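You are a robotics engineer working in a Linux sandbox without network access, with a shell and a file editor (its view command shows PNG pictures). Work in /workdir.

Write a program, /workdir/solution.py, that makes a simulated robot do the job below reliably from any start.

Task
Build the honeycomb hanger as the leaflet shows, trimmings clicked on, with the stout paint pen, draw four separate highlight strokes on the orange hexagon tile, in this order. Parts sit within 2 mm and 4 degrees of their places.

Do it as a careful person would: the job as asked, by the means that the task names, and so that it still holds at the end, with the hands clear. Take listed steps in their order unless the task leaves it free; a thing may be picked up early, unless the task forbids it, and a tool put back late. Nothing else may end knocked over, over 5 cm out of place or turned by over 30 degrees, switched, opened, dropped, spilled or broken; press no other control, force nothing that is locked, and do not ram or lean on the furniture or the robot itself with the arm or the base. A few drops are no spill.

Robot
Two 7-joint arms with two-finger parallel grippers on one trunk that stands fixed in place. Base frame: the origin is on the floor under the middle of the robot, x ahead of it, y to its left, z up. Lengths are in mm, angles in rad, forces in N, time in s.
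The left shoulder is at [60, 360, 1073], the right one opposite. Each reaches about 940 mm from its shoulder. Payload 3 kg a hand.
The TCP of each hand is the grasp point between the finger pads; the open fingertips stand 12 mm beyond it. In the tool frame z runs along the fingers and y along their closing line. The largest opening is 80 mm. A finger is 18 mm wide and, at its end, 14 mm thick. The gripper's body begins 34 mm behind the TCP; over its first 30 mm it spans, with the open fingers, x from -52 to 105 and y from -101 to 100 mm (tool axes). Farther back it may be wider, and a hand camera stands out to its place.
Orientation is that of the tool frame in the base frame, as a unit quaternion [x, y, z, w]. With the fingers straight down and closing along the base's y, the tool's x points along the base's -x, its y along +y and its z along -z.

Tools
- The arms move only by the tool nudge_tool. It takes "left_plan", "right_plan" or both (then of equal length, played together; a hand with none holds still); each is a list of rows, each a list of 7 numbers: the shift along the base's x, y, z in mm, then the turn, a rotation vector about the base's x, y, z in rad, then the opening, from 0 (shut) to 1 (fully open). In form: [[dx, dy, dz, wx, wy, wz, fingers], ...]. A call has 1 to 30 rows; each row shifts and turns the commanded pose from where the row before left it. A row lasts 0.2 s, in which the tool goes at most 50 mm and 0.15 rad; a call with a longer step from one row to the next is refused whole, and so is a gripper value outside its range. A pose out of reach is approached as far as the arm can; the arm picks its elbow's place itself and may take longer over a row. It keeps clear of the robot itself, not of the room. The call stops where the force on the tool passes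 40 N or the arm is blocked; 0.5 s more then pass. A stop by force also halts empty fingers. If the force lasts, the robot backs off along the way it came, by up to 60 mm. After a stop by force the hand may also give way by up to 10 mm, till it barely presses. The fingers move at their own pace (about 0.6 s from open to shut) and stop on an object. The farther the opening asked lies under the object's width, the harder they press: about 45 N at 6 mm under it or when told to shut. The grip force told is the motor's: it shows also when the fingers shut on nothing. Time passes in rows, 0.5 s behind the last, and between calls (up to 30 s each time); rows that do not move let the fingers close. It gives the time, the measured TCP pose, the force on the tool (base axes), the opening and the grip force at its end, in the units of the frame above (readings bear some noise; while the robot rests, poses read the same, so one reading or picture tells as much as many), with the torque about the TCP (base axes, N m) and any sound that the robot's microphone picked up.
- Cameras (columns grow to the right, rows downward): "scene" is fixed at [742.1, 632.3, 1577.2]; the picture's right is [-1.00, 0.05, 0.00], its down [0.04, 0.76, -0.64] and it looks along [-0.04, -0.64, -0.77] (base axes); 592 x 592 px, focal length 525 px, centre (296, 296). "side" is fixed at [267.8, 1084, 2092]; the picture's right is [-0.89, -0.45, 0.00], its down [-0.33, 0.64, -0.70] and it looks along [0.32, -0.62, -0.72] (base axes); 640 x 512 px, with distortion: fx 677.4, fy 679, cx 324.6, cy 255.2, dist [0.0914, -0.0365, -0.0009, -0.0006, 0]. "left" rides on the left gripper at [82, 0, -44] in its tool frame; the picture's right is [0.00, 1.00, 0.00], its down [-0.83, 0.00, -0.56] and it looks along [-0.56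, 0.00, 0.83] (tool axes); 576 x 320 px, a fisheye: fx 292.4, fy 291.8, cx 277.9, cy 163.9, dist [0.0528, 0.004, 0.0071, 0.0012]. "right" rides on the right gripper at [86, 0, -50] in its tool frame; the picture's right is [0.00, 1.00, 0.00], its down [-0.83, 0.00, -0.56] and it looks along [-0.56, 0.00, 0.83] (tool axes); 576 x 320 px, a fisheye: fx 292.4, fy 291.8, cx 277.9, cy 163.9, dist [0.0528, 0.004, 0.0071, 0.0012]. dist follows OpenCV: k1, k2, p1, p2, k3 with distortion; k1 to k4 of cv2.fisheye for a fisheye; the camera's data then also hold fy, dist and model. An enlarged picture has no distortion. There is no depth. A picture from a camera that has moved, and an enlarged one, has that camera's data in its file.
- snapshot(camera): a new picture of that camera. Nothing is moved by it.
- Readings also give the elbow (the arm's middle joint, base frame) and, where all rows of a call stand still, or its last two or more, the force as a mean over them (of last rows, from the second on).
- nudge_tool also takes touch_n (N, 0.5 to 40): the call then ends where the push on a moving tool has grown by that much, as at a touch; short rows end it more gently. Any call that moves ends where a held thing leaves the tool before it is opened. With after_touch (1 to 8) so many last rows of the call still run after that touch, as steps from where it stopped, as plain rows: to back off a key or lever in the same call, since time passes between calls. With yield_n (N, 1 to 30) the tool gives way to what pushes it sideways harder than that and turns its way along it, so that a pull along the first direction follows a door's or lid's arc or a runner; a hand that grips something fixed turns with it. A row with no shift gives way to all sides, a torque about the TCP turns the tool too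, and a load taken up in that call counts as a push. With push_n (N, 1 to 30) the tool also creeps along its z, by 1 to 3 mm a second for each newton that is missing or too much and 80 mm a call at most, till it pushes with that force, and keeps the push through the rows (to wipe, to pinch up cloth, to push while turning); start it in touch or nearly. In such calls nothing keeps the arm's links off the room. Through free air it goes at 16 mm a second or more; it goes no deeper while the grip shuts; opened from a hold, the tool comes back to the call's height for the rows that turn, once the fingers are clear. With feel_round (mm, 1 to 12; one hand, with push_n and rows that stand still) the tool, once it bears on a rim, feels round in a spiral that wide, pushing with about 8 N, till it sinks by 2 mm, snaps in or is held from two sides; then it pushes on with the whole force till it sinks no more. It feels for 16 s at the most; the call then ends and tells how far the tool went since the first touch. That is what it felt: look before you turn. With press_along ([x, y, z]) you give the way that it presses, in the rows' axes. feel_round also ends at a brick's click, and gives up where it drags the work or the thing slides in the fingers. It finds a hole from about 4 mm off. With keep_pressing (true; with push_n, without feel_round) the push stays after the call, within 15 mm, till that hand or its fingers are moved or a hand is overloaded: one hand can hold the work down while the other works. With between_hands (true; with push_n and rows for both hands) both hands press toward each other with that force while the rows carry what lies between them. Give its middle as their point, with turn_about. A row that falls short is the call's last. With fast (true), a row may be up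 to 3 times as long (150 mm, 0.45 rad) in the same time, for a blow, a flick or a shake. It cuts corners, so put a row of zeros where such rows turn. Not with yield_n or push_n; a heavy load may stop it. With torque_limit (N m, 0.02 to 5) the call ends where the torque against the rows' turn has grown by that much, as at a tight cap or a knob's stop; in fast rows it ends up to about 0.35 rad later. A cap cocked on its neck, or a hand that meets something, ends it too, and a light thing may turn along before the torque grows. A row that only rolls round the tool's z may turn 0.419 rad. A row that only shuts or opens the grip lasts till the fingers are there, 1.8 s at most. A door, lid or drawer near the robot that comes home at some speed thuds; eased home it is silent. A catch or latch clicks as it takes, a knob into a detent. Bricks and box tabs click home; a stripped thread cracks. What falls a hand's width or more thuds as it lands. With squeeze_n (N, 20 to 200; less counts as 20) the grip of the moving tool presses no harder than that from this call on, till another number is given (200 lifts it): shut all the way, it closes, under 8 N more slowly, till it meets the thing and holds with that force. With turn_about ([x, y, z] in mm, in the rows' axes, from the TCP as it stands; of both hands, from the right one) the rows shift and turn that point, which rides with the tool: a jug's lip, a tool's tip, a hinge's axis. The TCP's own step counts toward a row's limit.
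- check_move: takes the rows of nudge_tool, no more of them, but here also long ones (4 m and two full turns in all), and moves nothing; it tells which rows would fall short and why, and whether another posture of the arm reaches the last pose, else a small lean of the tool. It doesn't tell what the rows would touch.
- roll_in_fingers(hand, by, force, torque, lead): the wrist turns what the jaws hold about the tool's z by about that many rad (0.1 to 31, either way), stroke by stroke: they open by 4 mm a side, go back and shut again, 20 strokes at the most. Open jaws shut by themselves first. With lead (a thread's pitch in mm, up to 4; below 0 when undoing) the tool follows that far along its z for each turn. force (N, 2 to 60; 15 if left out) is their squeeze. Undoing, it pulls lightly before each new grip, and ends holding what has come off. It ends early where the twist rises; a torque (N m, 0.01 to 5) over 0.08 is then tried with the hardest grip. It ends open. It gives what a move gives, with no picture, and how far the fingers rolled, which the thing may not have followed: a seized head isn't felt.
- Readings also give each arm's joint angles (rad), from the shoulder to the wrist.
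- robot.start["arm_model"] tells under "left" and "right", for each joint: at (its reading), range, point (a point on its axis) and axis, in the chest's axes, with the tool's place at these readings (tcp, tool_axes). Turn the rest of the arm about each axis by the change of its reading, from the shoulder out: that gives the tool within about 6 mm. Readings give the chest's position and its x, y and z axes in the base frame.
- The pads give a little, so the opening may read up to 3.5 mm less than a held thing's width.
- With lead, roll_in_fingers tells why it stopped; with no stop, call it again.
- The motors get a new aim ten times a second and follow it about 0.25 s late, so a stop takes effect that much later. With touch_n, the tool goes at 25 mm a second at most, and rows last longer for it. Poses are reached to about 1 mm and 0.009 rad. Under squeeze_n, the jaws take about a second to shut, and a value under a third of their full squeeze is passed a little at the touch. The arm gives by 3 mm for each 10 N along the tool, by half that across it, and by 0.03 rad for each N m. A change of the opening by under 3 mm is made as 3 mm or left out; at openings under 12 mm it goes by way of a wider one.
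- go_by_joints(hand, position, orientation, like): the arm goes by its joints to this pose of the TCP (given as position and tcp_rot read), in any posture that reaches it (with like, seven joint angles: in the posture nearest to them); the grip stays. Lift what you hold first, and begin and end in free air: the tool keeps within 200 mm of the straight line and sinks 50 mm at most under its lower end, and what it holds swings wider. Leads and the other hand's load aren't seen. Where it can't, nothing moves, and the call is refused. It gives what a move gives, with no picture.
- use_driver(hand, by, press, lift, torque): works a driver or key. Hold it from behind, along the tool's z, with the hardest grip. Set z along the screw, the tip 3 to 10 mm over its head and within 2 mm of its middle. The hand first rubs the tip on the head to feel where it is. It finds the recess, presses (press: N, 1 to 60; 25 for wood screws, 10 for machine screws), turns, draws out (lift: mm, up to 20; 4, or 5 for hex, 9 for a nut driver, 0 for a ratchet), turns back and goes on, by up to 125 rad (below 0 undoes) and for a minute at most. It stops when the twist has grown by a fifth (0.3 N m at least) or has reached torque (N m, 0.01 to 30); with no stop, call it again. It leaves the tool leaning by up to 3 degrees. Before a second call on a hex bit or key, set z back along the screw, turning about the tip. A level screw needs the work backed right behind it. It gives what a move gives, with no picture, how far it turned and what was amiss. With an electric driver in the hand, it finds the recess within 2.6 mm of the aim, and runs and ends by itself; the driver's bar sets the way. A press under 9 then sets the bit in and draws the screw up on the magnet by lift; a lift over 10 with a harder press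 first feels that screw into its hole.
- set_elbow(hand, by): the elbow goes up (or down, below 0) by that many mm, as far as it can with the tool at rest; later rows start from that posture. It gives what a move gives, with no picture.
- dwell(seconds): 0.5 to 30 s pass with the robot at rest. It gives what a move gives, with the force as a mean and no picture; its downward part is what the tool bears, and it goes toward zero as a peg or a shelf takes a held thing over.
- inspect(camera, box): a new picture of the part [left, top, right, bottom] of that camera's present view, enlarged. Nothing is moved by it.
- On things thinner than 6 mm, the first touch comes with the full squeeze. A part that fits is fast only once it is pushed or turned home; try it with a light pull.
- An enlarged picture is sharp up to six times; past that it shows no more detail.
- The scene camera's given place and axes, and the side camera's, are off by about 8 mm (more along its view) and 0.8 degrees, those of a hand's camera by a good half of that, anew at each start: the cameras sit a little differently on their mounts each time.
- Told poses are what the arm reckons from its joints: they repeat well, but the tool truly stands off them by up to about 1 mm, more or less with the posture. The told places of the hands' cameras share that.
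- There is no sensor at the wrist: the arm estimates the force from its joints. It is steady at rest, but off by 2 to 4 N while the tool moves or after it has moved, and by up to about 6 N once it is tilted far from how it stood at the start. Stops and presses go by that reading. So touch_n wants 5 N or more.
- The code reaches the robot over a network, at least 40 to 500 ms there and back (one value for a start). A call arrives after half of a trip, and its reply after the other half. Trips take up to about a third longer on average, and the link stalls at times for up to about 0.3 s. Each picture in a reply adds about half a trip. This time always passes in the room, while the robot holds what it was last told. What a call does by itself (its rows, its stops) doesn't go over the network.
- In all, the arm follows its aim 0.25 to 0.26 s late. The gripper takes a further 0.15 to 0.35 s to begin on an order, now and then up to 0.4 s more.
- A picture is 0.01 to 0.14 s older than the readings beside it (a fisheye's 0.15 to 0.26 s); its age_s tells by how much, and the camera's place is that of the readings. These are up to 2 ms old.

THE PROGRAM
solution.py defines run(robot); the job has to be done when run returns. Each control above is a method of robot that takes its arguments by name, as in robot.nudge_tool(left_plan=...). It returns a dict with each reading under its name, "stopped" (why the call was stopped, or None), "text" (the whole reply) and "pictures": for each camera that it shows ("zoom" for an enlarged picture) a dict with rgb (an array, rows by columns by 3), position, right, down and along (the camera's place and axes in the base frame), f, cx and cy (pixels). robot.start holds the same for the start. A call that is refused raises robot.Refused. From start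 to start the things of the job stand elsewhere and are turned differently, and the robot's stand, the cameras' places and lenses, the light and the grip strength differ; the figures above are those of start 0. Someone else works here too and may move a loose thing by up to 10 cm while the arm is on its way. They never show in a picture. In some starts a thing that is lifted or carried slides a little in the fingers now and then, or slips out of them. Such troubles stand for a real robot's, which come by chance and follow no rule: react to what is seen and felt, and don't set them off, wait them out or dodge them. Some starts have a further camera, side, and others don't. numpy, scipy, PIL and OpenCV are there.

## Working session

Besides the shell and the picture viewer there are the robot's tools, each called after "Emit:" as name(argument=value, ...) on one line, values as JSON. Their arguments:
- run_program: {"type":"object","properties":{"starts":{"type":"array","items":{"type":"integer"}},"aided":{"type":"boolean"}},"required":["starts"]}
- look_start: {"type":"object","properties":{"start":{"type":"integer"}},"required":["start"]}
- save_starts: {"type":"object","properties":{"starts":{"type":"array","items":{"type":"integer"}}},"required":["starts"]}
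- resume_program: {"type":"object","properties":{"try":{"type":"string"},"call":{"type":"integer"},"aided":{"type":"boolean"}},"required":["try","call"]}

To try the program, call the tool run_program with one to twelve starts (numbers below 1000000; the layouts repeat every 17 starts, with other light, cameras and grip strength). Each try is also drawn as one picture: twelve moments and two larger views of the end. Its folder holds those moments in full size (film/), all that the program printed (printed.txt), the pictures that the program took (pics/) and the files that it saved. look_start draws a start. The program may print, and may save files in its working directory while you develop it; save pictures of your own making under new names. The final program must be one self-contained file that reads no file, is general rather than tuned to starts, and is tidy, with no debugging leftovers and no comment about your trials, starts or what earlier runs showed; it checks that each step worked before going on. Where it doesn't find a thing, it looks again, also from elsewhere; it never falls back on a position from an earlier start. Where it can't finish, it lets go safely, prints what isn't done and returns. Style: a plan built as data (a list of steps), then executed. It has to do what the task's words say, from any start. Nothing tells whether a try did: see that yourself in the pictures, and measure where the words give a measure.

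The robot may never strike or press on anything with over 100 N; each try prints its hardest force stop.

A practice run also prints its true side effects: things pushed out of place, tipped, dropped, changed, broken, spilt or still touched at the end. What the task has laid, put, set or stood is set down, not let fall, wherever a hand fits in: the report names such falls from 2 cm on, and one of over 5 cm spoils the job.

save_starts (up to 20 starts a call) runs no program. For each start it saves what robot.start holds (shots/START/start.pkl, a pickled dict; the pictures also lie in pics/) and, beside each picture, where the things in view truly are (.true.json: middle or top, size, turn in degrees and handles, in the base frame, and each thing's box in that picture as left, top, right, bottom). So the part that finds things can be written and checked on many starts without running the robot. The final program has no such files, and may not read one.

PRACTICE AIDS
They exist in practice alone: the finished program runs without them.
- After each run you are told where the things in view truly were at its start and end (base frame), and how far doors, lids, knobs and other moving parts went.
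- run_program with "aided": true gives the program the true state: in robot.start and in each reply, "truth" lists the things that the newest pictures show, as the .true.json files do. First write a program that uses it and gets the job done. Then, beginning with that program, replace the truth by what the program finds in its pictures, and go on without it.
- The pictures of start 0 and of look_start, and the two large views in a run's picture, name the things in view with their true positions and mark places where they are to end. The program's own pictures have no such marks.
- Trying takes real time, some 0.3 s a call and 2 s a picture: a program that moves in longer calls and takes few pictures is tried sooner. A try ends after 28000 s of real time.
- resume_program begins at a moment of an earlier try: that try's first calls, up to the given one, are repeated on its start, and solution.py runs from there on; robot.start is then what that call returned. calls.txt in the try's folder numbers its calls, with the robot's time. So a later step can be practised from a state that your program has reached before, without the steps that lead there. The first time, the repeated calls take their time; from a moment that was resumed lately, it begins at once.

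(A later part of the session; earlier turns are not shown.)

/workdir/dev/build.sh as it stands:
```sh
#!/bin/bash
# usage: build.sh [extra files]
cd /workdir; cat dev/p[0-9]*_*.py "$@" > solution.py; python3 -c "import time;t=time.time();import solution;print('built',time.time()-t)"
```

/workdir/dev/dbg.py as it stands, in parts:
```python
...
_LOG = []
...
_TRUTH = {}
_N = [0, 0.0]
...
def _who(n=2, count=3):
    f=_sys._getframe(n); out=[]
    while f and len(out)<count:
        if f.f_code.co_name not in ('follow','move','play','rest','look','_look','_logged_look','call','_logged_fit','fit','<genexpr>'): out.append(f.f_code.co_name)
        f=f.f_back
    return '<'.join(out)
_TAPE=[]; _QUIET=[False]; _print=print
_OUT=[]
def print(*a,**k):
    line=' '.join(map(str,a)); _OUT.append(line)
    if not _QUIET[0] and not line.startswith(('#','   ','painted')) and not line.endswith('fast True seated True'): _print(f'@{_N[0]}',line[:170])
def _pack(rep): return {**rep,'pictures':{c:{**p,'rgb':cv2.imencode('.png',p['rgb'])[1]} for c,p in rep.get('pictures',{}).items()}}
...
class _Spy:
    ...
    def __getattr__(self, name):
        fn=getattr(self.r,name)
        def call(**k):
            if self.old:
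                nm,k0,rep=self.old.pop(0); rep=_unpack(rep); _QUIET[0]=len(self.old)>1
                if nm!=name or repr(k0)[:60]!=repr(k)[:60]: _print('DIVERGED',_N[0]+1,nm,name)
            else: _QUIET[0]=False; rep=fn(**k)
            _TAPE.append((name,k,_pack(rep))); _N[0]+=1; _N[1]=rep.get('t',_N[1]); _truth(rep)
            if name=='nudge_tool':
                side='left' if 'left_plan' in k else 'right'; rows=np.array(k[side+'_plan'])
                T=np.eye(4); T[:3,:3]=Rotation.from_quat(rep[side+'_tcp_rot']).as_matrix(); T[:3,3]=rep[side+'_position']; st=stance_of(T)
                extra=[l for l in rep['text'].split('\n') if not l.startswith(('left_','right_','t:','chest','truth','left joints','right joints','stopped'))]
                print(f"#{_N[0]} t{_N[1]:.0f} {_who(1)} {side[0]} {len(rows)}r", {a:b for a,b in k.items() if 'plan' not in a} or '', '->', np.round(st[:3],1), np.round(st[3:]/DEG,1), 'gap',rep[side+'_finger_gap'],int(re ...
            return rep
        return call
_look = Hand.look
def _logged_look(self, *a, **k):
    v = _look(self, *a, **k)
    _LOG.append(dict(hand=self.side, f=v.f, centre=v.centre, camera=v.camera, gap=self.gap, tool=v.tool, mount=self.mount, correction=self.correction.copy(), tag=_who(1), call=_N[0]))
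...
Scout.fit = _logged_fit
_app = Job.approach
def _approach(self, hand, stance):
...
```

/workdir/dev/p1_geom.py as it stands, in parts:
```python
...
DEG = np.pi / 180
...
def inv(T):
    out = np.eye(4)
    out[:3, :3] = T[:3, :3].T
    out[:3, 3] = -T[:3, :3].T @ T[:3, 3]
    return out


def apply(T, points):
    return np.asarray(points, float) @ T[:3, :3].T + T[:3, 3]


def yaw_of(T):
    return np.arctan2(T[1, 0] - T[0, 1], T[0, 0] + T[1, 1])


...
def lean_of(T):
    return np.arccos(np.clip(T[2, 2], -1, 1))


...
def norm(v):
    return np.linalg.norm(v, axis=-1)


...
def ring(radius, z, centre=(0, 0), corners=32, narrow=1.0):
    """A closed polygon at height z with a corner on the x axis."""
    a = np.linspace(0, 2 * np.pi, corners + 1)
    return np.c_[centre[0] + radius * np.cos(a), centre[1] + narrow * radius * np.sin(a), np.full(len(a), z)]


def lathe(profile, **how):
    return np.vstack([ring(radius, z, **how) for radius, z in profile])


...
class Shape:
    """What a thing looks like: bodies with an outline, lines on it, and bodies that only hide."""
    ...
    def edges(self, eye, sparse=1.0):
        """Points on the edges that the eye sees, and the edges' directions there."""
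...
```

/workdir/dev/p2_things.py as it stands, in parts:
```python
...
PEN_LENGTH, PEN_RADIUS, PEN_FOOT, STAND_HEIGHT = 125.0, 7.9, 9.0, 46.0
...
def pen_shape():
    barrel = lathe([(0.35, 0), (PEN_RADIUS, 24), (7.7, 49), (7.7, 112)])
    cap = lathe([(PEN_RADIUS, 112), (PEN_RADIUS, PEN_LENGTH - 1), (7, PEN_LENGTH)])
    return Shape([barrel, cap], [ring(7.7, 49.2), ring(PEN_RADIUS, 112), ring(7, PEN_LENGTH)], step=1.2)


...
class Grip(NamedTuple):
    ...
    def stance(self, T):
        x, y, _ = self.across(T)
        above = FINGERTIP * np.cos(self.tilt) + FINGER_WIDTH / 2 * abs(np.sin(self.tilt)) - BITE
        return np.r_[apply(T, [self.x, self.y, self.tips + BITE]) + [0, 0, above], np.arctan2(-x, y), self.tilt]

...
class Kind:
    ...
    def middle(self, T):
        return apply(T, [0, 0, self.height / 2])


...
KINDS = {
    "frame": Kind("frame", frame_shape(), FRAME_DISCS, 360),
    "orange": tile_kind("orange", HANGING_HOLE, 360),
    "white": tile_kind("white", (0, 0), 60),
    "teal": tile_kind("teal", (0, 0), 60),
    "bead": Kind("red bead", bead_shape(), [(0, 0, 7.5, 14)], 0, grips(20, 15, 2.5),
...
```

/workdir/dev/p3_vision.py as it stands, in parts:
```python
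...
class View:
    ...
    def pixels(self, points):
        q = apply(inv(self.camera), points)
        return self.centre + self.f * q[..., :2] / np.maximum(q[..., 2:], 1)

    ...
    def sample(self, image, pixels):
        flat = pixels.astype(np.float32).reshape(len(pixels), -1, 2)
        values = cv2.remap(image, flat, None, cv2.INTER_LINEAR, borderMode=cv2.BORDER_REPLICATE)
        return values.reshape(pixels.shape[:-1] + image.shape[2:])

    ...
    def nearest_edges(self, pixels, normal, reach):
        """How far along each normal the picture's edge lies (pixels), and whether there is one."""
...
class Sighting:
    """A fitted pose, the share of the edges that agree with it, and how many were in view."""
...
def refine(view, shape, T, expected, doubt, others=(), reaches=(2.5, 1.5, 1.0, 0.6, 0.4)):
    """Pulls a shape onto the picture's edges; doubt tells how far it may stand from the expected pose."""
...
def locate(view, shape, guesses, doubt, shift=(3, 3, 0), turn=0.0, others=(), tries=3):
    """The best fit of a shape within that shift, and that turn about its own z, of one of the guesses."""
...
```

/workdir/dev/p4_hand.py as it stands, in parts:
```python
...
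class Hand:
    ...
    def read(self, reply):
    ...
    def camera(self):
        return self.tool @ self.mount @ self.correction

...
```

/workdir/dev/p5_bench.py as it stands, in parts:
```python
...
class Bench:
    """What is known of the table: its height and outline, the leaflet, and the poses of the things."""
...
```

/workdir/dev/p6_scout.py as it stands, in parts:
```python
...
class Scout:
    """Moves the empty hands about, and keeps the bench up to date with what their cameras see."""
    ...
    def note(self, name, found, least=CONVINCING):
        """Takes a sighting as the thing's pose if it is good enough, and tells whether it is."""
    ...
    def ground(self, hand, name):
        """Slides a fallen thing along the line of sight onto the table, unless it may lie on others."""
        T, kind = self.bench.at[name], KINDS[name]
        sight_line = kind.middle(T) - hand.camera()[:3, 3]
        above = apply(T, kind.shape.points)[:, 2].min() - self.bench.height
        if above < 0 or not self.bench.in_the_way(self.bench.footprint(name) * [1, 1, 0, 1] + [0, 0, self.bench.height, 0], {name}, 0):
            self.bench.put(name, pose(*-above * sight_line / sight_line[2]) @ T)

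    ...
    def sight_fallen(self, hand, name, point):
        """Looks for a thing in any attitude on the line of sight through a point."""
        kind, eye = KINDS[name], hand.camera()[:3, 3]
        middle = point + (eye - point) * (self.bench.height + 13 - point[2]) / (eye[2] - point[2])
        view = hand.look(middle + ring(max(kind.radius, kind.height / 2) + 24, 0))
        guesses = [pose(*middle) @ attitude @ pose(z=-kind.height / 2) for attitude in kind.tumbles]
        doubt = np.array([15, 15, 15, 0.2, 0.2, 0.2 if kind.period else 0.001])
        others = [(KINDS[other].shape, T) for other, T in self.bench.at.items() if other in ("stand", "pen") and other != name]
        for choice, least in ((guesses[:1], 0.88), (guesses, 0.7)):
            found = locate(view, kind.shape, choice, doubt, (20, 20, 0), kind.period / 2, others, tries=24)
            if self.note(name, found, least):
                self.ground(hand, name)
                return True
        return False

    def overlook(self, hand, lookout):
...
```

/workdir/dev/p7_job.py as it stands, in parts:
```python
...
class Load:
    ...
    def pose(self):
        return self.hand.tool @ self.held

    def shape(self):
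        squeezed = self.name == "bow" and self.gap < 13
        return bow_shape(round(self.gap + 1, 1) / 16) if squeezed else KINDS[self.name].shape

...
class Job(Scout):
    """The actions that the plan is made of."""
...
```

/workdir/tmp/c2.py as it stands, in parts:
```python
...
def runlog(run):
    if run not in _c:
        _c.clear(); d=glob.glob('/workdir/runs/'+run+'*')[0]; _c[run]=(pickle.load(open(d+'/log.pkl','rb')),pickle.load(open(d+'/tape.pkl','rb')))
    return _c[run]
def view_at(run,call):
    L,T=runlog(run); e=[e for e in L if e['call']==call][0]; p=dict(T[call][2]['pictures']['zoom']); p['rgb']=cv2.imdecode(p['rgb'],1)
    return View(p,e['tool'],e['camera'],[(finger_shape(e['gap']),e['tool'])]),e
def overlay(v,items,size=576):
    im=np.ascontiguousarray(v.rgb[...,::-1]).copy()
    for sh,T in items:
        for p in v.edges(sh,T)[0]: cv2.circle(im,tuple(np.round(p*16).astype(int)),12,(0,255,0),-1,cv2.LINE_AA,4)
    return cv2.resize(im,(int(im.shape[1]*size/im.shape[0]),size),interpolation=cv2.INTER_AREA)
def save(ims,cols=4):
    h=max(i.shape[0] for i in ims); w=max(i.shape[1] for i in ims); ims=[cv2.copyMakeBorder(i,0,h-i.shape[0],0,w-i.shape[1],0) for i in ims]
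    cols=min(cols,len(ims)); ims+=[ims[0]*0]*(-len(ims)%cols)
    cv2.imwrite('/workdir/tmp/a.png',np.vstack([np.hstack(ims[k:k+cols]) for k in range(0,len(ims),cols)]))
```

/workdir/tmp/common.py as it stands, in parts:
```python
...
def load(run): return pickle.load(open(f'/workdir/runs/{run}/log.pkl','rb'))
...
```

```bash
cd /workdir && python3 - <<'EOF'
p='dev/dbg.py'; s=open(p).read()
s=s.replace('''        def call(**k):
            if self.old:''','''        def call(**k):
            drop=False
            if name=='nudge_tool' and _DROPS:
                f=_sys._getframe(1); chain=[]; job=None
                while f:
                    chain.append(f.f_code.co_name)
                    if f.f_code.co_name=='carry': job=f.f_locals['self']
                    f=f.f_back
                key=job and job.load.name+('back' if 'return_pen' in chain else '')
                side='left_plan' if 'left_plan' in k else 'right_plan'; rows=k[side]
                if key in _DROPS and len(rows)>8:
                    _DROPS.remove(key); rng=np.random.default_rng(int(abs(self.start['left_position'][0])*10)+len(_DROPS)+_SEED)
                    n=int(rng.integers(max(4,len(rows)//2-1),len(rows)-3)); rows=[list(r) for r in rows[:n+2]]
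                    for r in rows[n-2:]: r[6]=min(1,(max(job.load.gap,15)+14)/80)
                    k={**k,side:rows}; drop=True
            if self.old:''')
s=s.replace('''            _TAPE.append((name,k,_pack(rep)))''','''            if drop: rep={**rep,'stopped':'TEST: the held thing left the tool'}
            _TAPE.append((name,k,_pack(rep)))''')
s=s.replace('''_TAPE=[]; _QUIET''','''_DROPS=open('/workdir/dev/drops.txt').read().split(); _SEED=int(_DROPS.pop(0)) if _DROPS else 0
_TAPE=[]; _QUIET''')
s=s.replace('''if not _QUIET[0] and not line.startswith(('#','   ','painted')) and not line.endswith('fast True seated True'):''','''if not _QUIET[0] and not line.startswith(('#','   ')) and 'TEST:' not in line:''')
s=s.replace('''_app = Job.approach''','''_sf = Scout.sight_fallen
def _logged_sf(self, hand, name, point):
    t0=_time.process_time(); ok=_sf(self, hand, name, point); e=_LOG[-1]; T=self.bench.at.get(name) if ok else None; t=_TRUTH.get(name)
    e.update(name=name, point=point, pose=T, at=dict(self.bench.at), truth=t and t[2])
    print(f"#{_N[0]} L{len(_LOG)-1} FALLEN {_who(2)} {hand.side[0]} {name} at {np.round(point)}", ok and f"mid {np.round(KINDS[name].middle(T),1)} yaw{yaw_of(T)/DEG:.0f} lean{lean_of(T)/DEG:.0f}", 'true', t and t[1]==_N[0] and (t[2]['centre'],t[2]['yaw'],t[2].get('tilt'),t[2]['foot_top_z']), f"{_time.process_time()-t0:.1f}s")
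    return ok
Scout.sight_fallen = _logged_sf
_shift = Job.shift
def _logged_shift(self, m):
    print(f"   MOVE {m.name} {m.hold.hand.side} heading{m.hold.stance[3]/DEG:.0f} {m.hold.grip} lift{m.lift} -> {m.goal[:3,3]}"); _shift(self, m)
Job.shift = _logged_shift
_app = Job.approach''')
open(p,'w').write(s)
EOF
echo "0 orange white teal bead sunflower bee bow pen penback" > dev/drops.txt; dev/build.sh dev/dbg.py
```

```text
built 0.7126810550689697
```

Emit:
run_program(starts=[42], aided=true)

```text
start 42: the program ran to its end; ended at 855 s after 487 calls; force stops 0; side effects: none; picture: runs/027_start42/film.png
truly, at the start (base frame, mm): honeycomb frame middle [837.0, -68.0, 753.0], turned -85.0 degrees; teal hexagon tile middle [665.0, -336.0, 747.0], turned -167.0 degrees; orange hexagon tile middle [752.0, 301.0, 747.0], turned -167.0 degrees; white hexagon tile middle [757.0, 184.0, 747.0], turned 153.0 degrees; red bead middle [585.0, 132.0, 747.0], turned 169.0 degrees; small sunflower middle [612.0, -90.0, 747.0], turned 113.0 degrees; gingham bow middle [774.0, -496.0, 748.0], turned -57.0 degrees; resin bee middle [658.0, 19.0, 747.0], turned -129.0 degrees; stout paint pen middle [772.0, -358.0, 811.0], turned -102.0 degrees; pen stand middle [771.0, -359.0, 763.0], turned -102.0 degrees
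truly, at the end (base frame, mm): honeycomb frame middle [702.0, -22.0, 753.0], turned -85.0 degrees; teal hexagon tile middle [677.0, 35.0, 753.0], turned -145.0 degrees; orange hexagon tile middle [649.0, -27.0, 753.0], turned -85.0 degrees; white hexagon tile middle [688.0, -82.0, 753.0], turned 155.0 degrees; red bead middle [671.0, -25.0, 767.0], turned 163.0 degrees; small sunflower middle [688.0, -82.0, 768.0], turned 130.0 degrees; gingham bow middle [715.0, -21.0, 768.0], turned -85.0 degrees; resin bee middle [678.0, 35.0, 768.0], turned -85.0 degrees; stout paint pen middle [772.0, -359.0, 812.0], turned -86.0 degrees; pen stand middle [771.0, -359.0, 763.0], turned -102.0 degrees
@57 the orange tile fell
@90 the white tile fell
@124 the teal tile fell
@174 the red bead fell
@209 the sunflower fell
@250 the bee fell
@292 click the bee on: the bee does not sit right on its peg
@346 the bow fell
@382 the pen fell
@396 the pen fell
@487 done
```

View /workdir/runs/027_start42/film.png

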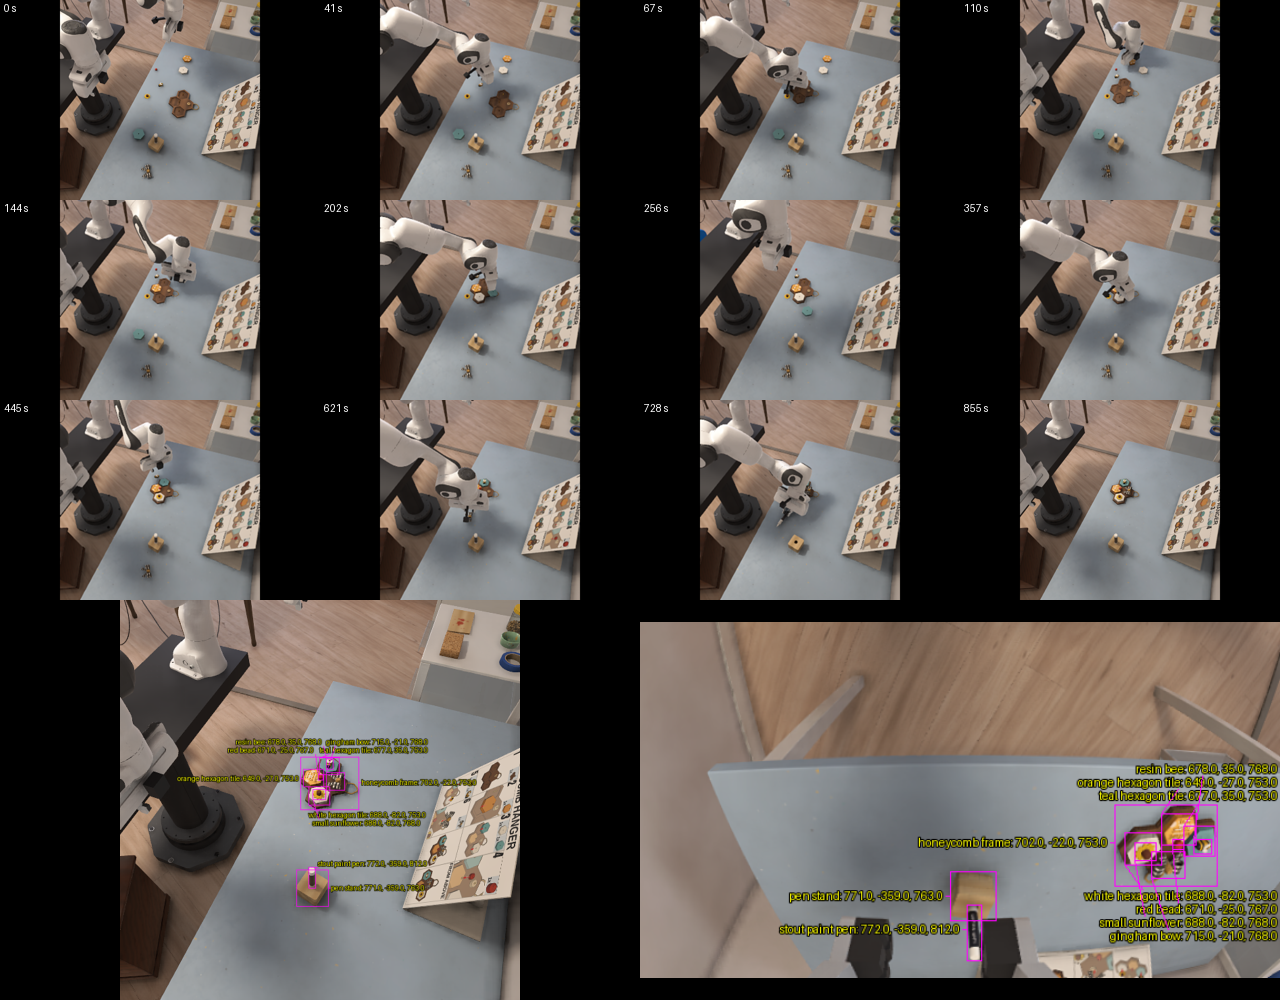

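```bash
cd /workdir && grep -h "FALLEN\|MOVE\| fell\|seated<.* bee" runs/027_start42/debug.txt | cut -c1-250; sed -n '/^#27[0-9]/,/^#300/p' runs/027_start42/debug.txt | cut -c1-190
```

```text
   MOVE bee right heading52 Grip(heading=3.141592653589793, width=17, tips=2.5, x=0.0, y=0.0, tilt=0.0, rough=False) lift0 -> [610.    75.   740.09]
   MOVE frame right heading95 Grip(heading=np.float64(3.141592653589793), width=8.2, tips=7.8, x=np.float64(-5.925790315544233e-15), y=np.float64(-66.2585), tilt=0.0, rough=False) lift0 -> [680.   -20.   740.09]
the orange tile fell
#61 L26 FALLEN pick_out_fallen<search<attempt l orange at [659. 238. 740.] mid [656.7 237.  745.7] yaw-139 lean0 true ([656.0, 236.0, 747.0], -139.0, 0, [740.0, 754.0]) 0.7s
the white tile fell
#94 L38 FALLEN pick_out_fallen<search<attempt l white at [779. 109. 740.] mid [772.  112.1 746.3] yaw19 lean0 true ([770.0, 111.0, 747.0], 139.0, 0, [740.0, 754.0]) 0.2s
the teal tile fell
#129 L50 FALLEN pick_out_fallen<search<attempt l teal at [763. -32. 741.] mid [750.7 -21.2 763.4] yaw153 lean28 true ([749.0, -22.0, 763.0], -145.0, 28, [739.0, 787.0]) 7.0s
   MOVE teal right heading31 Grip(heading=np.float64(4.1887902047863905), width=55.3, tips=2.0, x=np.float64(-4.5000000000000036), y=np.float64(-7.794228634059945), tilt=0.20943951023931956, rough=True) lift32 -> [ 760.   -150.    740.77]
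#141 L53 FALLEN find_again<shift<_logged_shift r teal at [ 761. -150.  756.] False true ([760.0, -150.0, 747.0], -147.0, 0, [740.0, 754.0]) 7.3s
#145 L55 FALLEN pick_out_fallen<search<find_again r teal at [ 765. -150.  741.] mid [ 759.9 -149.8  746.8] yaw33 lean0 true ([760.0, -150.0, 747.0], -147.0, 0, [740.0, 754.0]) 0.2s
the red bead fell
#179 L67 FALLEN pick_out_fallen<search<attempt l bead at [604.  39. 739.] mid [603.1  41.3 746.3] yaw0 lean0 true ([602.0, 40.0, 747.0], 166.0, 0, [740.0, 754.0]) 0.1s
the sunflower fell
#213 L79 FALLEN pick_out_fallen<search<attempt r sunflower at [619. -87. 741.] mid [618.1 -88.2 745.1] yaw-25 lean0 true ([618.0, -88.0, 747.0], 119.0, 0, [740.0, 755.0]) 0.2s
the bee fell
#255 L93 FALLEN pick_out_fallen<search<attempt l bee at [628.  65. 740.] mid [624.7  68.6 747.2] yaw-148 lean0 true ([623.0, 69.0, 747.0], -149.0, 0, [740.0, 755.0]) 0.5s
   MOVE bee left heading-40 Grip(heading=1.8849555921538759, width=32, tips=2.5, x=0.0, y=0.0, tilt=0.0, rough=True) lift0 -> [610.    75.   739.68]
#286 L103 seated<mount<attempt l bee q0.98 n330 [676.3  36.8 762.7] yaw-80.7 lean0.2 d0.9 err(fwd,left,up) [-0.82  0.33  1.69] 0.3 0.2s
#288 L105 seated<mount<attempt l bee q0.98 n330 [676.3  36.7 762.6] yaw-80.8 lean0.1 d0.9 err(fwd,left,up) [-0.72  0.33  1.64] 0.2 0.2s
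#292 L107 seated<mount<attempt r bee q0.97 n352 [676.3  34.8 762.2] yaw-80.6 lean0.6 d1.2 err(fwd,left,up) [-1.23 -0.23  1.19] 0.4 0.2s
#297 L109 FALLEN pick_out_fallen<search<attempt l bee at [690.  32. 739.] mid [676.5  37.8 771.8] yaw-81 lean0 true ([676.0, 36.0, 769.0], -81.0, 0, [761.0, 776.0]) 0.5s
   MOVE bee left heading-81 Grip(heading=0.0, width=17, tips=2.5, x=0.0, y=0.0, tilt=0.0, rough=False) lift32 -> [710.   100.   739.47]
#308 L112 FALLEN find_again<shift<_logged_shift l bee at [711. 100. 748.] mid [709.9  97.9 747. ] yaw-80 lean0 true ([710.0, 99.0, 747.0], -80.0, 0, [740.0, 755.0]) 0.5s
#328 L119 seated<mount<attempt l bee q0.98 n330 [676.9  36.3 762.5] yaw-84.8 lean0.1 d1.0 err(fwd,left,up) [-0.31 -0.07  1.47] 0.2 0.1s
#335 L121 seated<mount<attempt l bee q0.98 n288 [677.3  35.5 760.8] yaw-84.8 lean0.3 d0.9 err(fwd,left,up) [-0.44  0.36  0.76] 0.2 0.1s
the bow fell
#350 L126 FALLEN pick_out_fallen<search<attempt r bow at [ 685. -220.  740.] mid [ 680.8 -218.5  747.2] yaw-76 lean0 true ([670.0, -221.0, 748.0], -76.0, 0, [740.0, 756.0]) 31.2s
the pen fell
#386 L138 FALLEN pick_out_fallen<search<attempt r pen at [ 582. -101.  740.] mid [ 582.2 -104.6  748.9] yaw-135 lean89 true ([583.0, -105.0, 748.0], -136.0, 90, [738.0, 758.0]) 4.7s
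the pen fell
#400 L143 FALLEN pick_out_fallen<search<attempt r pen at [ 661. -225.  740.] False true ([650.0, -240.0, 748.0], -13.0, 90, [737.0, 759.0]) 4.5s
#401 L144 FALLEN pick_out_fallen<search<attempt r pen at [ 655. -252.  740.] False true ([650.0, -240.0, 748.0], -13.0, 90, [737.0, 759.0]) 4.5s
#402 L145 FALLEN pick_out_fallen<search<attempt r pen at [ 667. -198.  740.] False true ([650.0, -240.0, 748.0], -13.0, 90, [737.0, 759.0]) 3.9s
#405 L147 FALLEN pick_out_fallen<search<attempt r pen at [ 660. -218.  740.] mid [ 648.9 -240.9  748.8] yaw168 lean89 true ([650.0, -240.0, 748.0], -13.0, 90, [737.0, 759.0]) 4.3s
#270 t453 take<fetch<place l 1r  -> [609.9  75.2 785.1] [-148.8   -0.3] gap 30.4 0 F [-2.3  0.1 -1.7]  
#271 t455 take<fetch<place l 9r {'touch_n': 10} -> [609.8  75.2 753.6] [-148.8   -0.3] gap 30.4 0 F [-0.7  3.6  0.1]  
#272 L98 sight<take<fetch l bee q0.97 n303 [611.   76.  739.9] yaw-148.8 lean0.2 d1.5 err(fwd,left,up) [-1.37 -0.32 -0.13] 0.2 0.2s
#273 t458 grip<take<fetch l 5r  -> [610.   75.  754.6] [-148.8   -0.3] gap 17.2 35 F [-0.5  3.2  0.4]  
#274 L99 measure_load<take_up<fetch l bee q0.97 n199 [611.1  75.8 740.8] yaw-148.9 lean0.7 d1.2 err(fwd,left,up) [-1.36 -0.11  0.84] 0.1 0.1s
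#275 t462 carry<place<mount l 15r  -> [675.3  35.9 791.2] [-85.1  -0.4] gap 17.2 35 F [-1.7  0.7  1. ]  
#276 L100 measure_load<line_up<thread l bee q0.97 n199 [675.1  37.2 777.5] yaw-85.1 lean0.9 d0.1 err(fwd,left,up) [-1.17  0.24  0.45] -0.1 0.1s
#277 L101 sight<sight_frame<line_up l frame q0.88 n288 [680.8 -21.4 740.2] yaw-84.9 lean0.4 d1.6 err(fwd,left,up) [-0.2   1.04  0.22] 0.1 0.1s
#278 t463 approach<_approach<thread l 3r  -> [675.2  36.1 788.8] [-85.1  -0.4] gap 17.2 34 F [-1.8  0.4  0.6]  
#279 t465 approach<_approach<thread l 4r  -> [675.7  36.  785.2] [-85.1  -0.4] gap 17.2 35 F [-0.7  1.1  0.3]  
#280 t466 approach<_approach<thread l 3r  -> [676.   36.1 782.2] [-84.5  -0.3] gap 17.2 35 F [-1.  1.  0.]  
   approach miss [ 0.26  0.12 -0.27] [0.4  0.06] held [ 1.2  -0.08 13.76]
#281 t469 lower<thread<place l 15r {'touch_n': 8} -> [676.5  35.7 776.2] [-85.1  -0.4] gap 17.2 35 F [-0.3  0.7  1.4] TOUCH 
#282 t472 lower<place<mount l 27r {'touch_n': 15} -> [676.5  35.9 776.2] [-85.1  -0.2] gap 17.2 34 F [-0.1  1.6  2.2] TOUCH 
#283 t474 grip<let_go<place l 5r  -> [675.6  35.9 775.5] [-85.1  -0.2] gap 30.4 0 F [-0.2  1.2  0.1]  
#284 t476 let_go<place<mount l 6r  -> [675.6  35.9 841.3] [-85.1  -0.2] gap 30.4 0 F [-1.1  0.4 -1.4]  
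#285 L102 sight<sight_frame<seated l frame q0.96 n279 [681.4 -22.7 741. ] yaw-85.2 lean0.3 d1.7 err(fwd,left,up) [0.09 0.66 1.03] -0.2 0.1s
#286 L103 seated<mount<attempt l bee q0.98 n330 [676.3  36.8 762.7] yaw-80.7 lean0.2 d0.9 err(fwd,left,up) [-0.82  0.33  1.69] 0.3 0.2s
#287 L104 sight<sight_frame<seated l frame q0.93 n365 [681.2 -22.5 740.5] yaw-85.3 lean0.4 d0.7 err(fwd,left,up) [-0.18  0.47  0.45] -0.3 0.1s
#288 L105 seated<mount<attempt l bee q0.98 n330 [676.3  36.7 762.6] yaw-80.8 lean0.1 d0.9 err(fwd,left,up) [-0.72  0.33  1.64] 0.2 0.2s
#289 t481 park<travel<hover l 15r  -> [ 450.1  399.1 1049.4] [0.2 0.1] gap 30.4 0 F [0.  2.8 1.5]  
#290 t485 travel<hover<seated r 17r  -> [674.7  37.5 841.1] [94.8 -0.2] gap 40.0 0 F [ 0.5  2.  -0.4]  
#291 L106 sight<sight_frame<seated r frame q0.93 n215 [680.8 -23.9 739.5] yaw-85.5 lean0.2 d1.7 err(fwd,left,up) [-1.18  0.03 -0.53] -0.5 0.1s
#292 L107 seated<mount<attempt r bee q0.97 n352 [676.3  34.8 762.2] yaw-80.6 lean0.6 d1.2 err(fwd,left,up) [-1.23 -0.23  1.19] 0.4 0.2s
click the bee on: the bee does not sit right on its peg
#293 t487 clear_hands<attempt<run r 5r  -> [674.6  37.  913.8] [94.8 -0.2] gap 40.0 0 F [1.  2.5 0.8]  
#294 t491 park<travel<overlook r 16r  -> [ 450.  -399.8 1048.4] [-0.  0.] gap 40.0 0 F [0.3 3.2 3.2]  
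#295 t494 travel<overlook<search l 10r  -> [ 619.5  149.9 1088.4] [0.2 0.1] gap 79.6 0 F [-0.9  0.7 -2.1]  
#297 L109 FALLEN pick_out_fallen<search<attempt l bee at [690.  32. 739.] mid [676.5  37.8 771.8] yaw-81 lean0 true ([676.0, 36.0, 769.0], -81.0, 0, [761.0, 776.0]) 0.5s
   MOVE bee left heading-81 Grip(heading=0.0, width=17, tips=2.5, x=0.0, y=0.0, tilt=0.0, rough=False) lift32 -> [710.   100.   739.47]
#298 t499 travel<take<shift l 15r  -> [677.7  38.6 844.2] [-80.3  -0.1] gap 30.0 0 F [-0.8  0.6 -1.1]  
#299 L110 sight<take<shift l bee q0.96 n329 [676.3  37.  762.1] yaw-80.7 lean0.2 d2.4 err(fwd,left,up) [-0.93  0.47  1.07] 0.3 0.3s
#300 t500 take<shift<_logged_shift l 1r  -> [675.7  37.  806.4] [-80.6  -0.1] gap 30.0 0 F [-1.   0.7 -0.5]  
```

```bash
cd /workdir/tmp && cat > f1.py <<'EOF'
from c2 import *
import time
ims=[]
for call in (141,400,401,402):
    v,e=view_at('027',call); name=e['name']; kind=KINDS[name]; eye=v.camera[:3,3]; point=e['point']
    middle=point+(eye-point)*(753-point[2])/(eye[2]-point[2])
    guesses=[pose(*middle)@a@pose(z=-kind.height/2) for a in kind.tumbles]
    doubt=np.array([15,15,15,.2,.2,.2 if kind.period else .001])
    for sh in (20,36):
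        t=time.time(); f=locate(v,kind.shape,guesses[:1] if name!='pen' else guesses,doubt,(sh,sh,0),kind.period/2,tries=24)
        print(call,sh,round(f.quality,2),f.count,kind.middle(f.pose),lean_of(f.pose)/DEG,time.time()-t)
        if sh==20: ims.append(overlay(v,[(kind.shape,f.pose)],400))
save(ims)
EOF
python3 f1.py
```

```text
141 20 0.9 351 [ 759.28 -150.87  746.97] 0.2583122251765778 0.158966064453125
141 36 0.93 351 [ 759.56 -150.78  746.76] 0.10886623578008746 0.11960840225219727
400 20 0.69 336 [ 649.69 -240.38  747.08] 88.91902644962835 4.315969228744507
400 36 0.71 319 [ 652.11 -242.8   738.41] 92.88023333966892 4.665313482284546
401 20 0.63 336 [ 649.62 -240.22  747.18] 89.01441290394486 4.6564929485321045
401 36 0.65 359 [ 650.16 -240.77  745.32] 91.97783225547164 4.663045644760132
402 20 0.56 318 [ 662.01 -210.75  731.24] 98.85090473545604 3.4113011360168457
402 36 0.59 316 [ 649.81 -240.38  746.45] 89.0196455420744 3.6187586784362793
```

View /workdir/tmp/a.png

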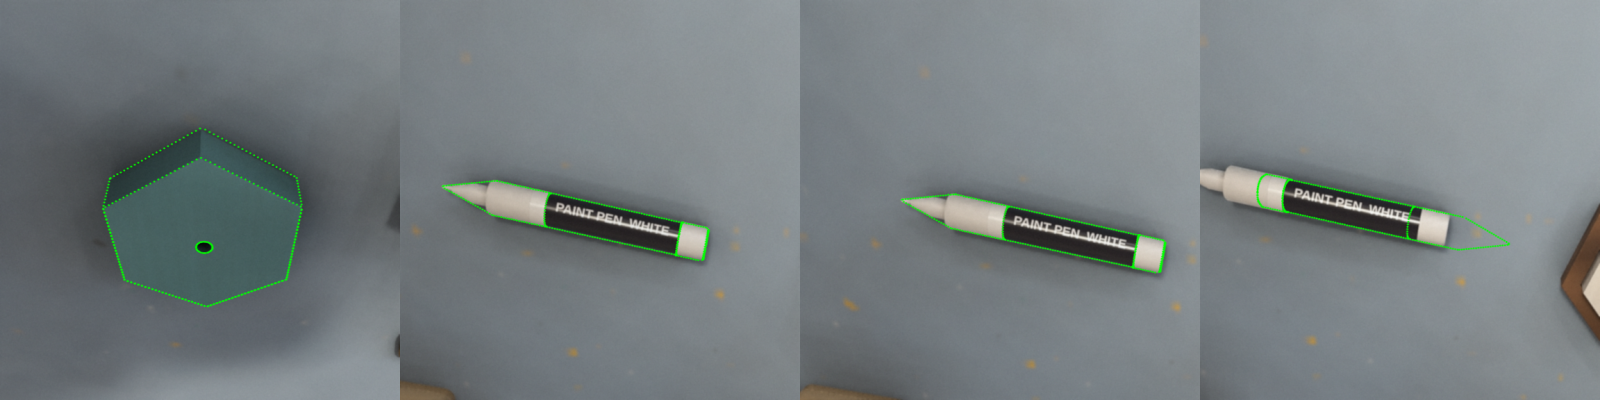

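```bash
cd /workdir/tmp && grep -h " pen q" ../runs/027_start42/debug.txt | cut -c1-150 | head -14; cat > f2.py <<'EOF'
from c2 import *
import sys
L,_=runlog('027')
ims=[]
for call in map(int,sys.argv[1:]):
    v,e=view_at('027',call); T=e['pose']; eye=apply(inv(T),v.camera[:3,3]); side=np.cross([0,0,1],eye); side/=norm(side)
    zs=np.arange(-5,130,.1); rs=np.arange(-12,12,.1)
    P=zs[None,:,None]*np.array([0,0,1.])+rs[:,None,None]*side
    im=np.ascontiguousarray(v.sample(v.rgb,v.pixels(apply(T,P)))[...,::-1])
    for z in range(0,130,5): cv2.line(im,((z+5)*10,0),((z+5)*10,12 if z%10 else 25),(0,0,255),1)
    for r in range(-10,11,2): cv2.line(im,(0,(r+12)*10),(15,(r+12)*10),(0,0,255),1)
    ims.append(im)
save(ims,1)
EOF
```

```text
#20 L13 sight<pick_out<survey r pen q0.95 n266 [ 770.8 -358.7  748.2] yaw-11.5 lean0.3 d0.5 err(fwd,left,up) [-1.19 -0.69 -0.75] 0.0 0.1s
#373 L134 sight<take<fetch_pen r pen q0.94 n267 [ 770.9 -359.2  749.1] yaw-11.5 lean0.1 d1.0 err(fwd,left,up) [-1.57  0.02  0.14] 0.0 0.1s
#376 L135 sight<take<fetch_pen r pen q0.93 n268 [ 771.1 -358.9  748.9] yaw-11.5 lean0.1 d0.3 err(fwd,left,up) [-1.32  0.09 -0.08] 0.0 0.1s
#378 L136 measure_load<take_up<fetch_pen r pen q0.91 n202 [ 771.2 -358.9  748.9] yaw-11.5 lean0.1 d0.1 err(fwd,left,up) [-1.27  0.01 -0.07] 0.0 0.1s
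#388 L139 sight<take<pick_up_pen r pen q0.88 n321 [ 626.8 -150.1  746.1] yaw-134.9 lean89.3 d2.0 err(fwd,left,up) [-62.83   1.41   8.06] 0.0 0.1s
#391 L140 sight<take<pick_up_pen r pen q0.70 n314 [ 626.6 -149.8  747.6] yaw-135.0 lean90.0 d0.4 err(fwd,left,up) [-62.44   1.28   9.63] 0.0 0.1s
#393 L141 measure_load<take_up<pick_up_pen r pen q0.78 n234 [ 626.8 -149.7  747.2] yaw-134.6 lean89.8 d0.8 err(fwd,left,up) [-63.26   0.39   9.21] 0.0
#393 L141 measure_load<take_up<pick_up_pen r pen q0.78 n234 [ 626.8 -149.7  747.2] yaw-134.6 lean89.8 d0.9 err(fwd,left,up) [-63.26   0.38   9.18] 0.0
#407 L148 sight<take<pick_up_pen r pen q0.91 n316 [ 635.6 -302.4  746.2] yaw167.3 lean89.2 d1.4 err(fwd,left,up) [-64.06   0.59   9.23] 0.0 0.1s
#410 L149 sight<take<pick_up_pen r pen q0.79 n314 [ 636.  -301.8  747.3] yaw167.1 lean89.6 d0.8 err(fwd,left,up) [-63.34  -0.2   10.32] 0.0 0.1s
#412 L150 measure_load<take_up<pick_up_pen r pen q0.84 n233 [ 636.2 -301.9  747.2] yaw167.7 lean89.5 d0.7 err(fwd,left,up) [-63.46  -0.45  10.2 ] 0.0 
#414 L151 measure_load<return_pen<draw r pen q0.76 n233 [ 771.1 -359.2  801.8] yaw118.5 lean0.4 d0.2 err(fwd,left,up) [-0.03 -0.16 -0.2 ] 0.0 0.1s
#414 L151 measure_load<return_pen<draw r pen q0.76 n233 [ 771.1 -359.2  801.8] yaw118.5 lean0.4 d0.2 err(fwd,left,up) [-0.02 -0.16 -0.2 ] 0.0 0.1s
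#422 L153 sight<return_pen<draw r pen q0.93 n268 [ 770.  -359.2  749. ] yaw118.3 lean0.7 d2.6 err(fwd,left,up) [-1.01  0.33 -0.02] 0.0 0.1s
```

```bash
cd /workdir/tmp && python3 f2.py 388 407 414 405
```

```text
(no output)
```

View /workdir/tmp/a.png

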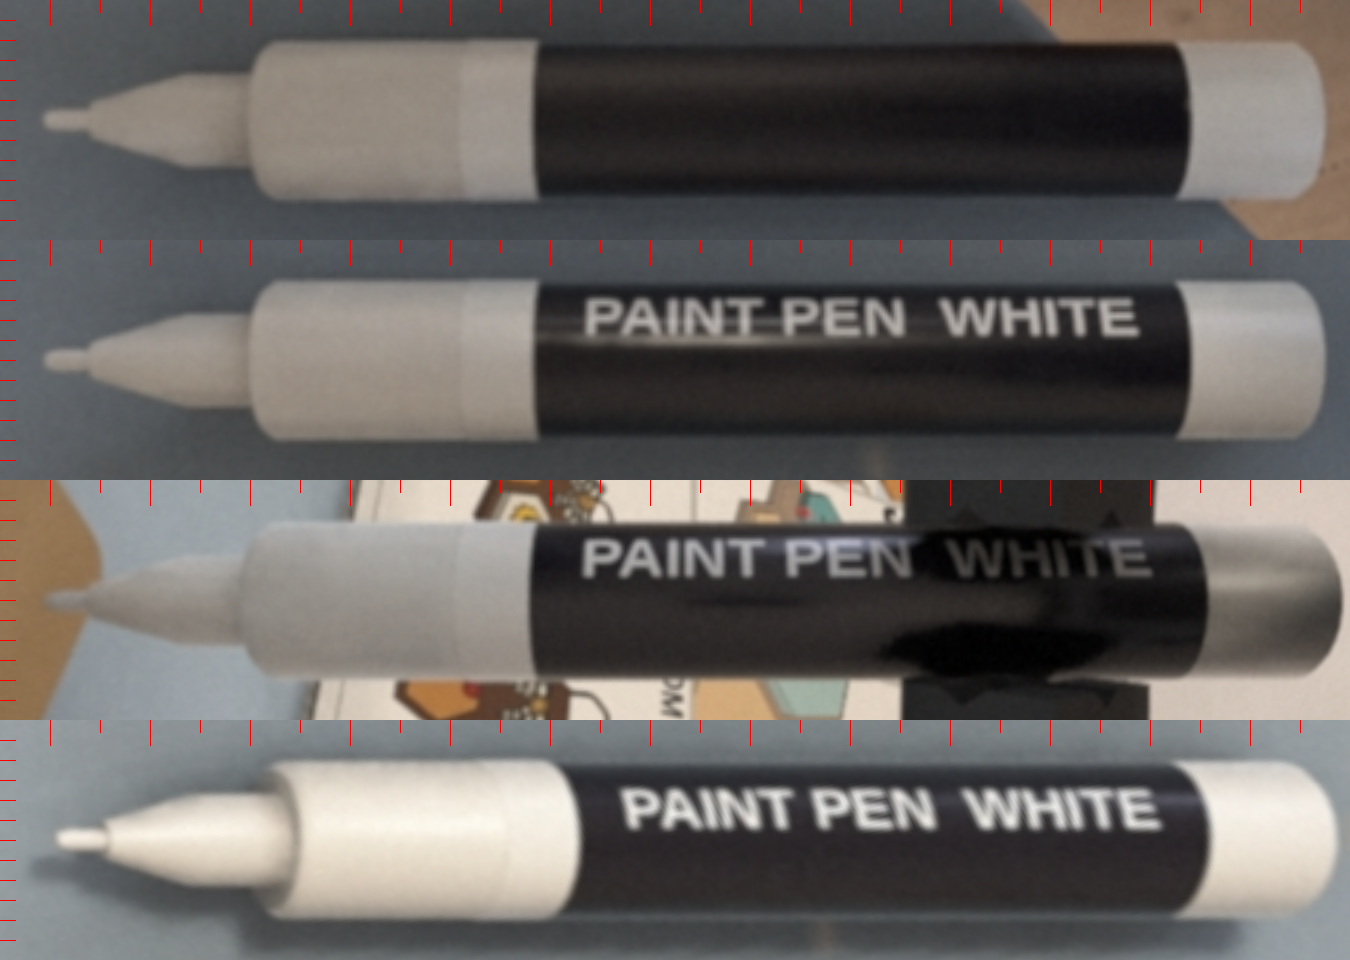

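```bash
cd /workdir && python3 - <<'EOF'
def sub(path, old, new):
    s=open(path).read(); assert s.count(old)==1,(path,old,s.count(old)); open(path,'w').write(s.replace(old,new))
sub('dev/p2_things.py','''    barrel = lathe([(0.35, 0), (PEN_RADIUS, 24), (7.7, 49), (7.7, 112)])
    cap = lathe([(PEN_RADIUS, 112), (PEN_RADIUS, PEN_LENGTH - 1), (7, PEN_LENGTH)])
    return Shape([barrel, cap], [''','''    nib = lathe([(0.5, 0), (1, 0.6), (1, 4.5)], corners=12)
    holder = lathe([(1.5, 4.4), (4.7, 14.3), (4.7, 22)])
    barrel = lathe([(6.5, 22), (PEN_RADIUS, 23.4), (PEN_RADIUS, 49), (7.7, 112)])
    cap = lathe([(PEN_RADIUS, 112), (PEN_RADIUS, PEN_LENGTH - 1), (7, PEN_LENGTH)])
    return Shape([nib, holder, barrel, cap], [''')
sub('dev/p6_scout.py','''        view = hand.look(middle + ring(max(kind.radius, kind.height / 2) + 24, 0))
''','''        shift = 20 + kind.height / 8
        view = hand.look(middle + ring(max(kind.radius, kind.height / 2) + shift, 0))
''')
sub('dev/p6_scout.py','''        for choice, least in ((guesses[:1], 0.88), (guesses, 0.7)):
            found = locate(view, kind.shape, choice, doubt, (20, 20, 0), kind.period / 2, others, tries=24)
            if self.note(name, found, least):
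                self.ground(hand, name)
                return True
        return False
''','''        best = Sighting(guesses[0])
        for choice in (guesses[:1], guesses):
            if best.quality < 0.82:
                found = locate(view, kind.shape, choice, doubt, (shift, shift, 0), kind.period / 2, others, tries=24)
                best = max(best, refine(view, kind.shape, found.pose, found.pose, doubt, others), key=lambda s: s.quality)
        seen = self.note(name, best, 0.66)
        if seen:
            self.ground(hand, name)
        return seen
''')
EOF
cd tmp; cat > f3.py <<'EOF'
from c2 import *
import sys,time
class H:
    def __init__(s,v): s.v=v
    def camera(s): return s.v.camera
    def look(s,p): return s.v
def redo(run,call):
    v,e=view_at(run,call); S=Scout.__new__(Scout); S.bench=Bench(740); S.bench.leaflet=(pose(1500,0,740),100); S.bench.sides=[-2000,2000]
    S.bench.at={k:T for k,T in e['at'].items() if k!=e['name']}; q=[]; n=S.note
    S.note=lambda name,f,least: (q.append(f),n(name,f,least))[1]
    t=time.time(); ok=S.sight_fallen(H(v),e['name'],e['point']); T=S.bench.at.get(e['name'],q[0].pose); tr=e['truth']
    print(run,call,e['name'],ok,'q%.2f'%q[0].quality,KINDS[e['name']].middle(T),'lean %.0f'%(lean_of(T)/DEG),'true',tr and (tr['centre'],tr['tilt']),'%.1fs'%(time.time()-t))
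    return overlay(v,[(KINDS[e['name']].shape,q[0].pose)],380)
if __name__=='__main__':
    ims=[]
    for a in sys.argv[1:]:
        run,calls=a.split(':'); ims+=[redo(run,int(c)) for c in calls.split(',')]
    save(ims)
EOF
python3 f3.py 027:129,141,350,386,400,401,402,405; python3 - <<'EOF'
from c2 import *
L,_=runlog('027')
for e in L:
    if e.get('name')=='pen' and 'guess' in e:
        v,_=view_at('027',e['call']); f=refine(v,KINDS['pen'].shape,e['pose'],e['pose'],np.array([4,4,1.5,.04,.04,.001]))
        print(e['call'],'%.2f -> %.2f'%(e['quality'],f.quality),(inv(e['pose'])@f.pose)[:3,3],end=' | ')
EOF
```

```text
027 129 teal True q0.91 [750.36 -20.97 763.94] lean 28 true ([749.0, -22.0, 763.0], 28) 6.1s
027 141 teal True q0.97 [ 760.14 -150.4   746.  ] lean 0 true ([760.0, -150.0, 747.0], 0) 0.2s
027 350 bow True q0.83 [ 681.01 -218.55  746.8 ] lean 0 true ([670.0, -221.0, 748.0], 0) 0.7s
027 386 pen True q0.75 [ 582.38 -104.64  748.43] lean 89 true ([583.0, -105.0, 748.0], 90) 4.4s
027 400 pen False q0.64 [ 650.02 -240.95  745.4 ] lean 92 true ([650.0, -240.0, 748.0], 90) 3.6s
027 401 pen False q0.64 [ 649.96 -240.76  745.88] lean 92 true ([650.0, -240.0, 748.0], 90) 3.5s
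027 402 pen False q0.62 [ 654.17 -241.57  733.98] lean 87 true ([650.0, -240.0, 748.0], 90) 3.7s
027 405 pen True q0.69 [ 648.75 -241.    749.37] lean 88 true ([650.0, -240.0, 748.0], 90) 3.6s
20 0.95 -> 0.75 [ 0.18 -0.1  -0.22] | 373 0.94 -> 0.76 [0.   0.02 0.01] | 376 0.93 -> 0.75 [ 0.01  0.   -0.01] | 378 0.91 -> 0.68 [0.06 0.02 0.  ] | 388 0.88 -> 0.84 [ 0.02  0.96 -0.05] | 391 0.70 -> 0.66 [ 0.04  0.76 -0.03] | 393 0.78 -> 0.73 [ 0.02  0.64 -0.02] | 407 0.91 -> 0.85 [ 0.03  1.04 -0.05] | 410 0.79 -> 0.79 [ 0.02  0.66 -0.03] | 412 0.84 -> 0.77 [ 0.02  0.69 -0.03] | 414 0.76 -> 0.77 [ 0.05  0.53 -0.01] | 422 0.93 -> 0.72 [ 0.02  0.08 -0.02] | 425 0.98 -> 0.80 [ 0.   -0.05 -0.13] | 428 0.95 -> 0.75 [-0.03 -0.02 -0.01] | 430 0.94 -> 0.72 [-0.02 -0.01 -0.02] | 434 0.82 -> 0.81 [-0.    0.18  0.02] | 444 0.82 -> 0.81 [-0.08  0.37  0.03] | 454 0.85 -> 0.84 [-0.    0.26  0.01] | 464 0.84 -> 0.84 [-0.01  0.26  0.01] | 474 0.83 -> 0.85 [0.03 0.18 0.01] | 478 0.91 -> 0.90 [ 0.04 -0.   -0.04] | 486 0.98 -> 0.80 [ 0.04 -0.02 -0.08] | 
```

```bash
cd /workdir/tmp && cat >> c2.py <<'EOF'
def agreement(v,sh,T,others=(),size=576,crop=True):
    px,n,_,scale=v.edges(sh,T,others); off,found=v.nearest_edges(px,n,max(2,int(.5/scale.mean()))); ok=found&(abs(off*scale)<np.maximum(.35,1.1*scale))
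    lo=np.maximum(px.min(0)-15,0).astype(int); hi=(px.max(0)+15).astype(int); im=np.ascontiguousarray(v.rgb[lo[1]:hi[1],lo[0]:hi[0],::-1]); k=size/max(im.shape[:2]); im=cv2.resize(im,None,fx=k,fy=k,interpolation=cv2.INTER_CUBIC)
    for p,o in zip(px,ok): cv2.circle(im,tuple(np.round(((p-lo+.5)*k-.5)*16).astype(int)),20,(0,255,0) if o else (0,0,255),-1,cv2.LINE_AA,4)
    return im
EOF
python3 - <<'EOF'
from c2 import *
ims=[]
for call,T in ((391,None),(400,1),(405,None),(434,None)):
    v,e=view_at('027',call); T=e['pose'] if T is None else view_at('027',405)[1]['pose']
    f=refine(v,KINDS['pen'].shape,T,T,np.array([4,4,4,.04,.04,.001])); print(f.quality)
    ims.append(agreement(v,KINDS['pen'].shape,f.pose,size=700))
save(ims,4)
EOF
```

```text
0.6566265060240963
0.6573033707865169
0.7976878612716763
0.8134328358208955
```

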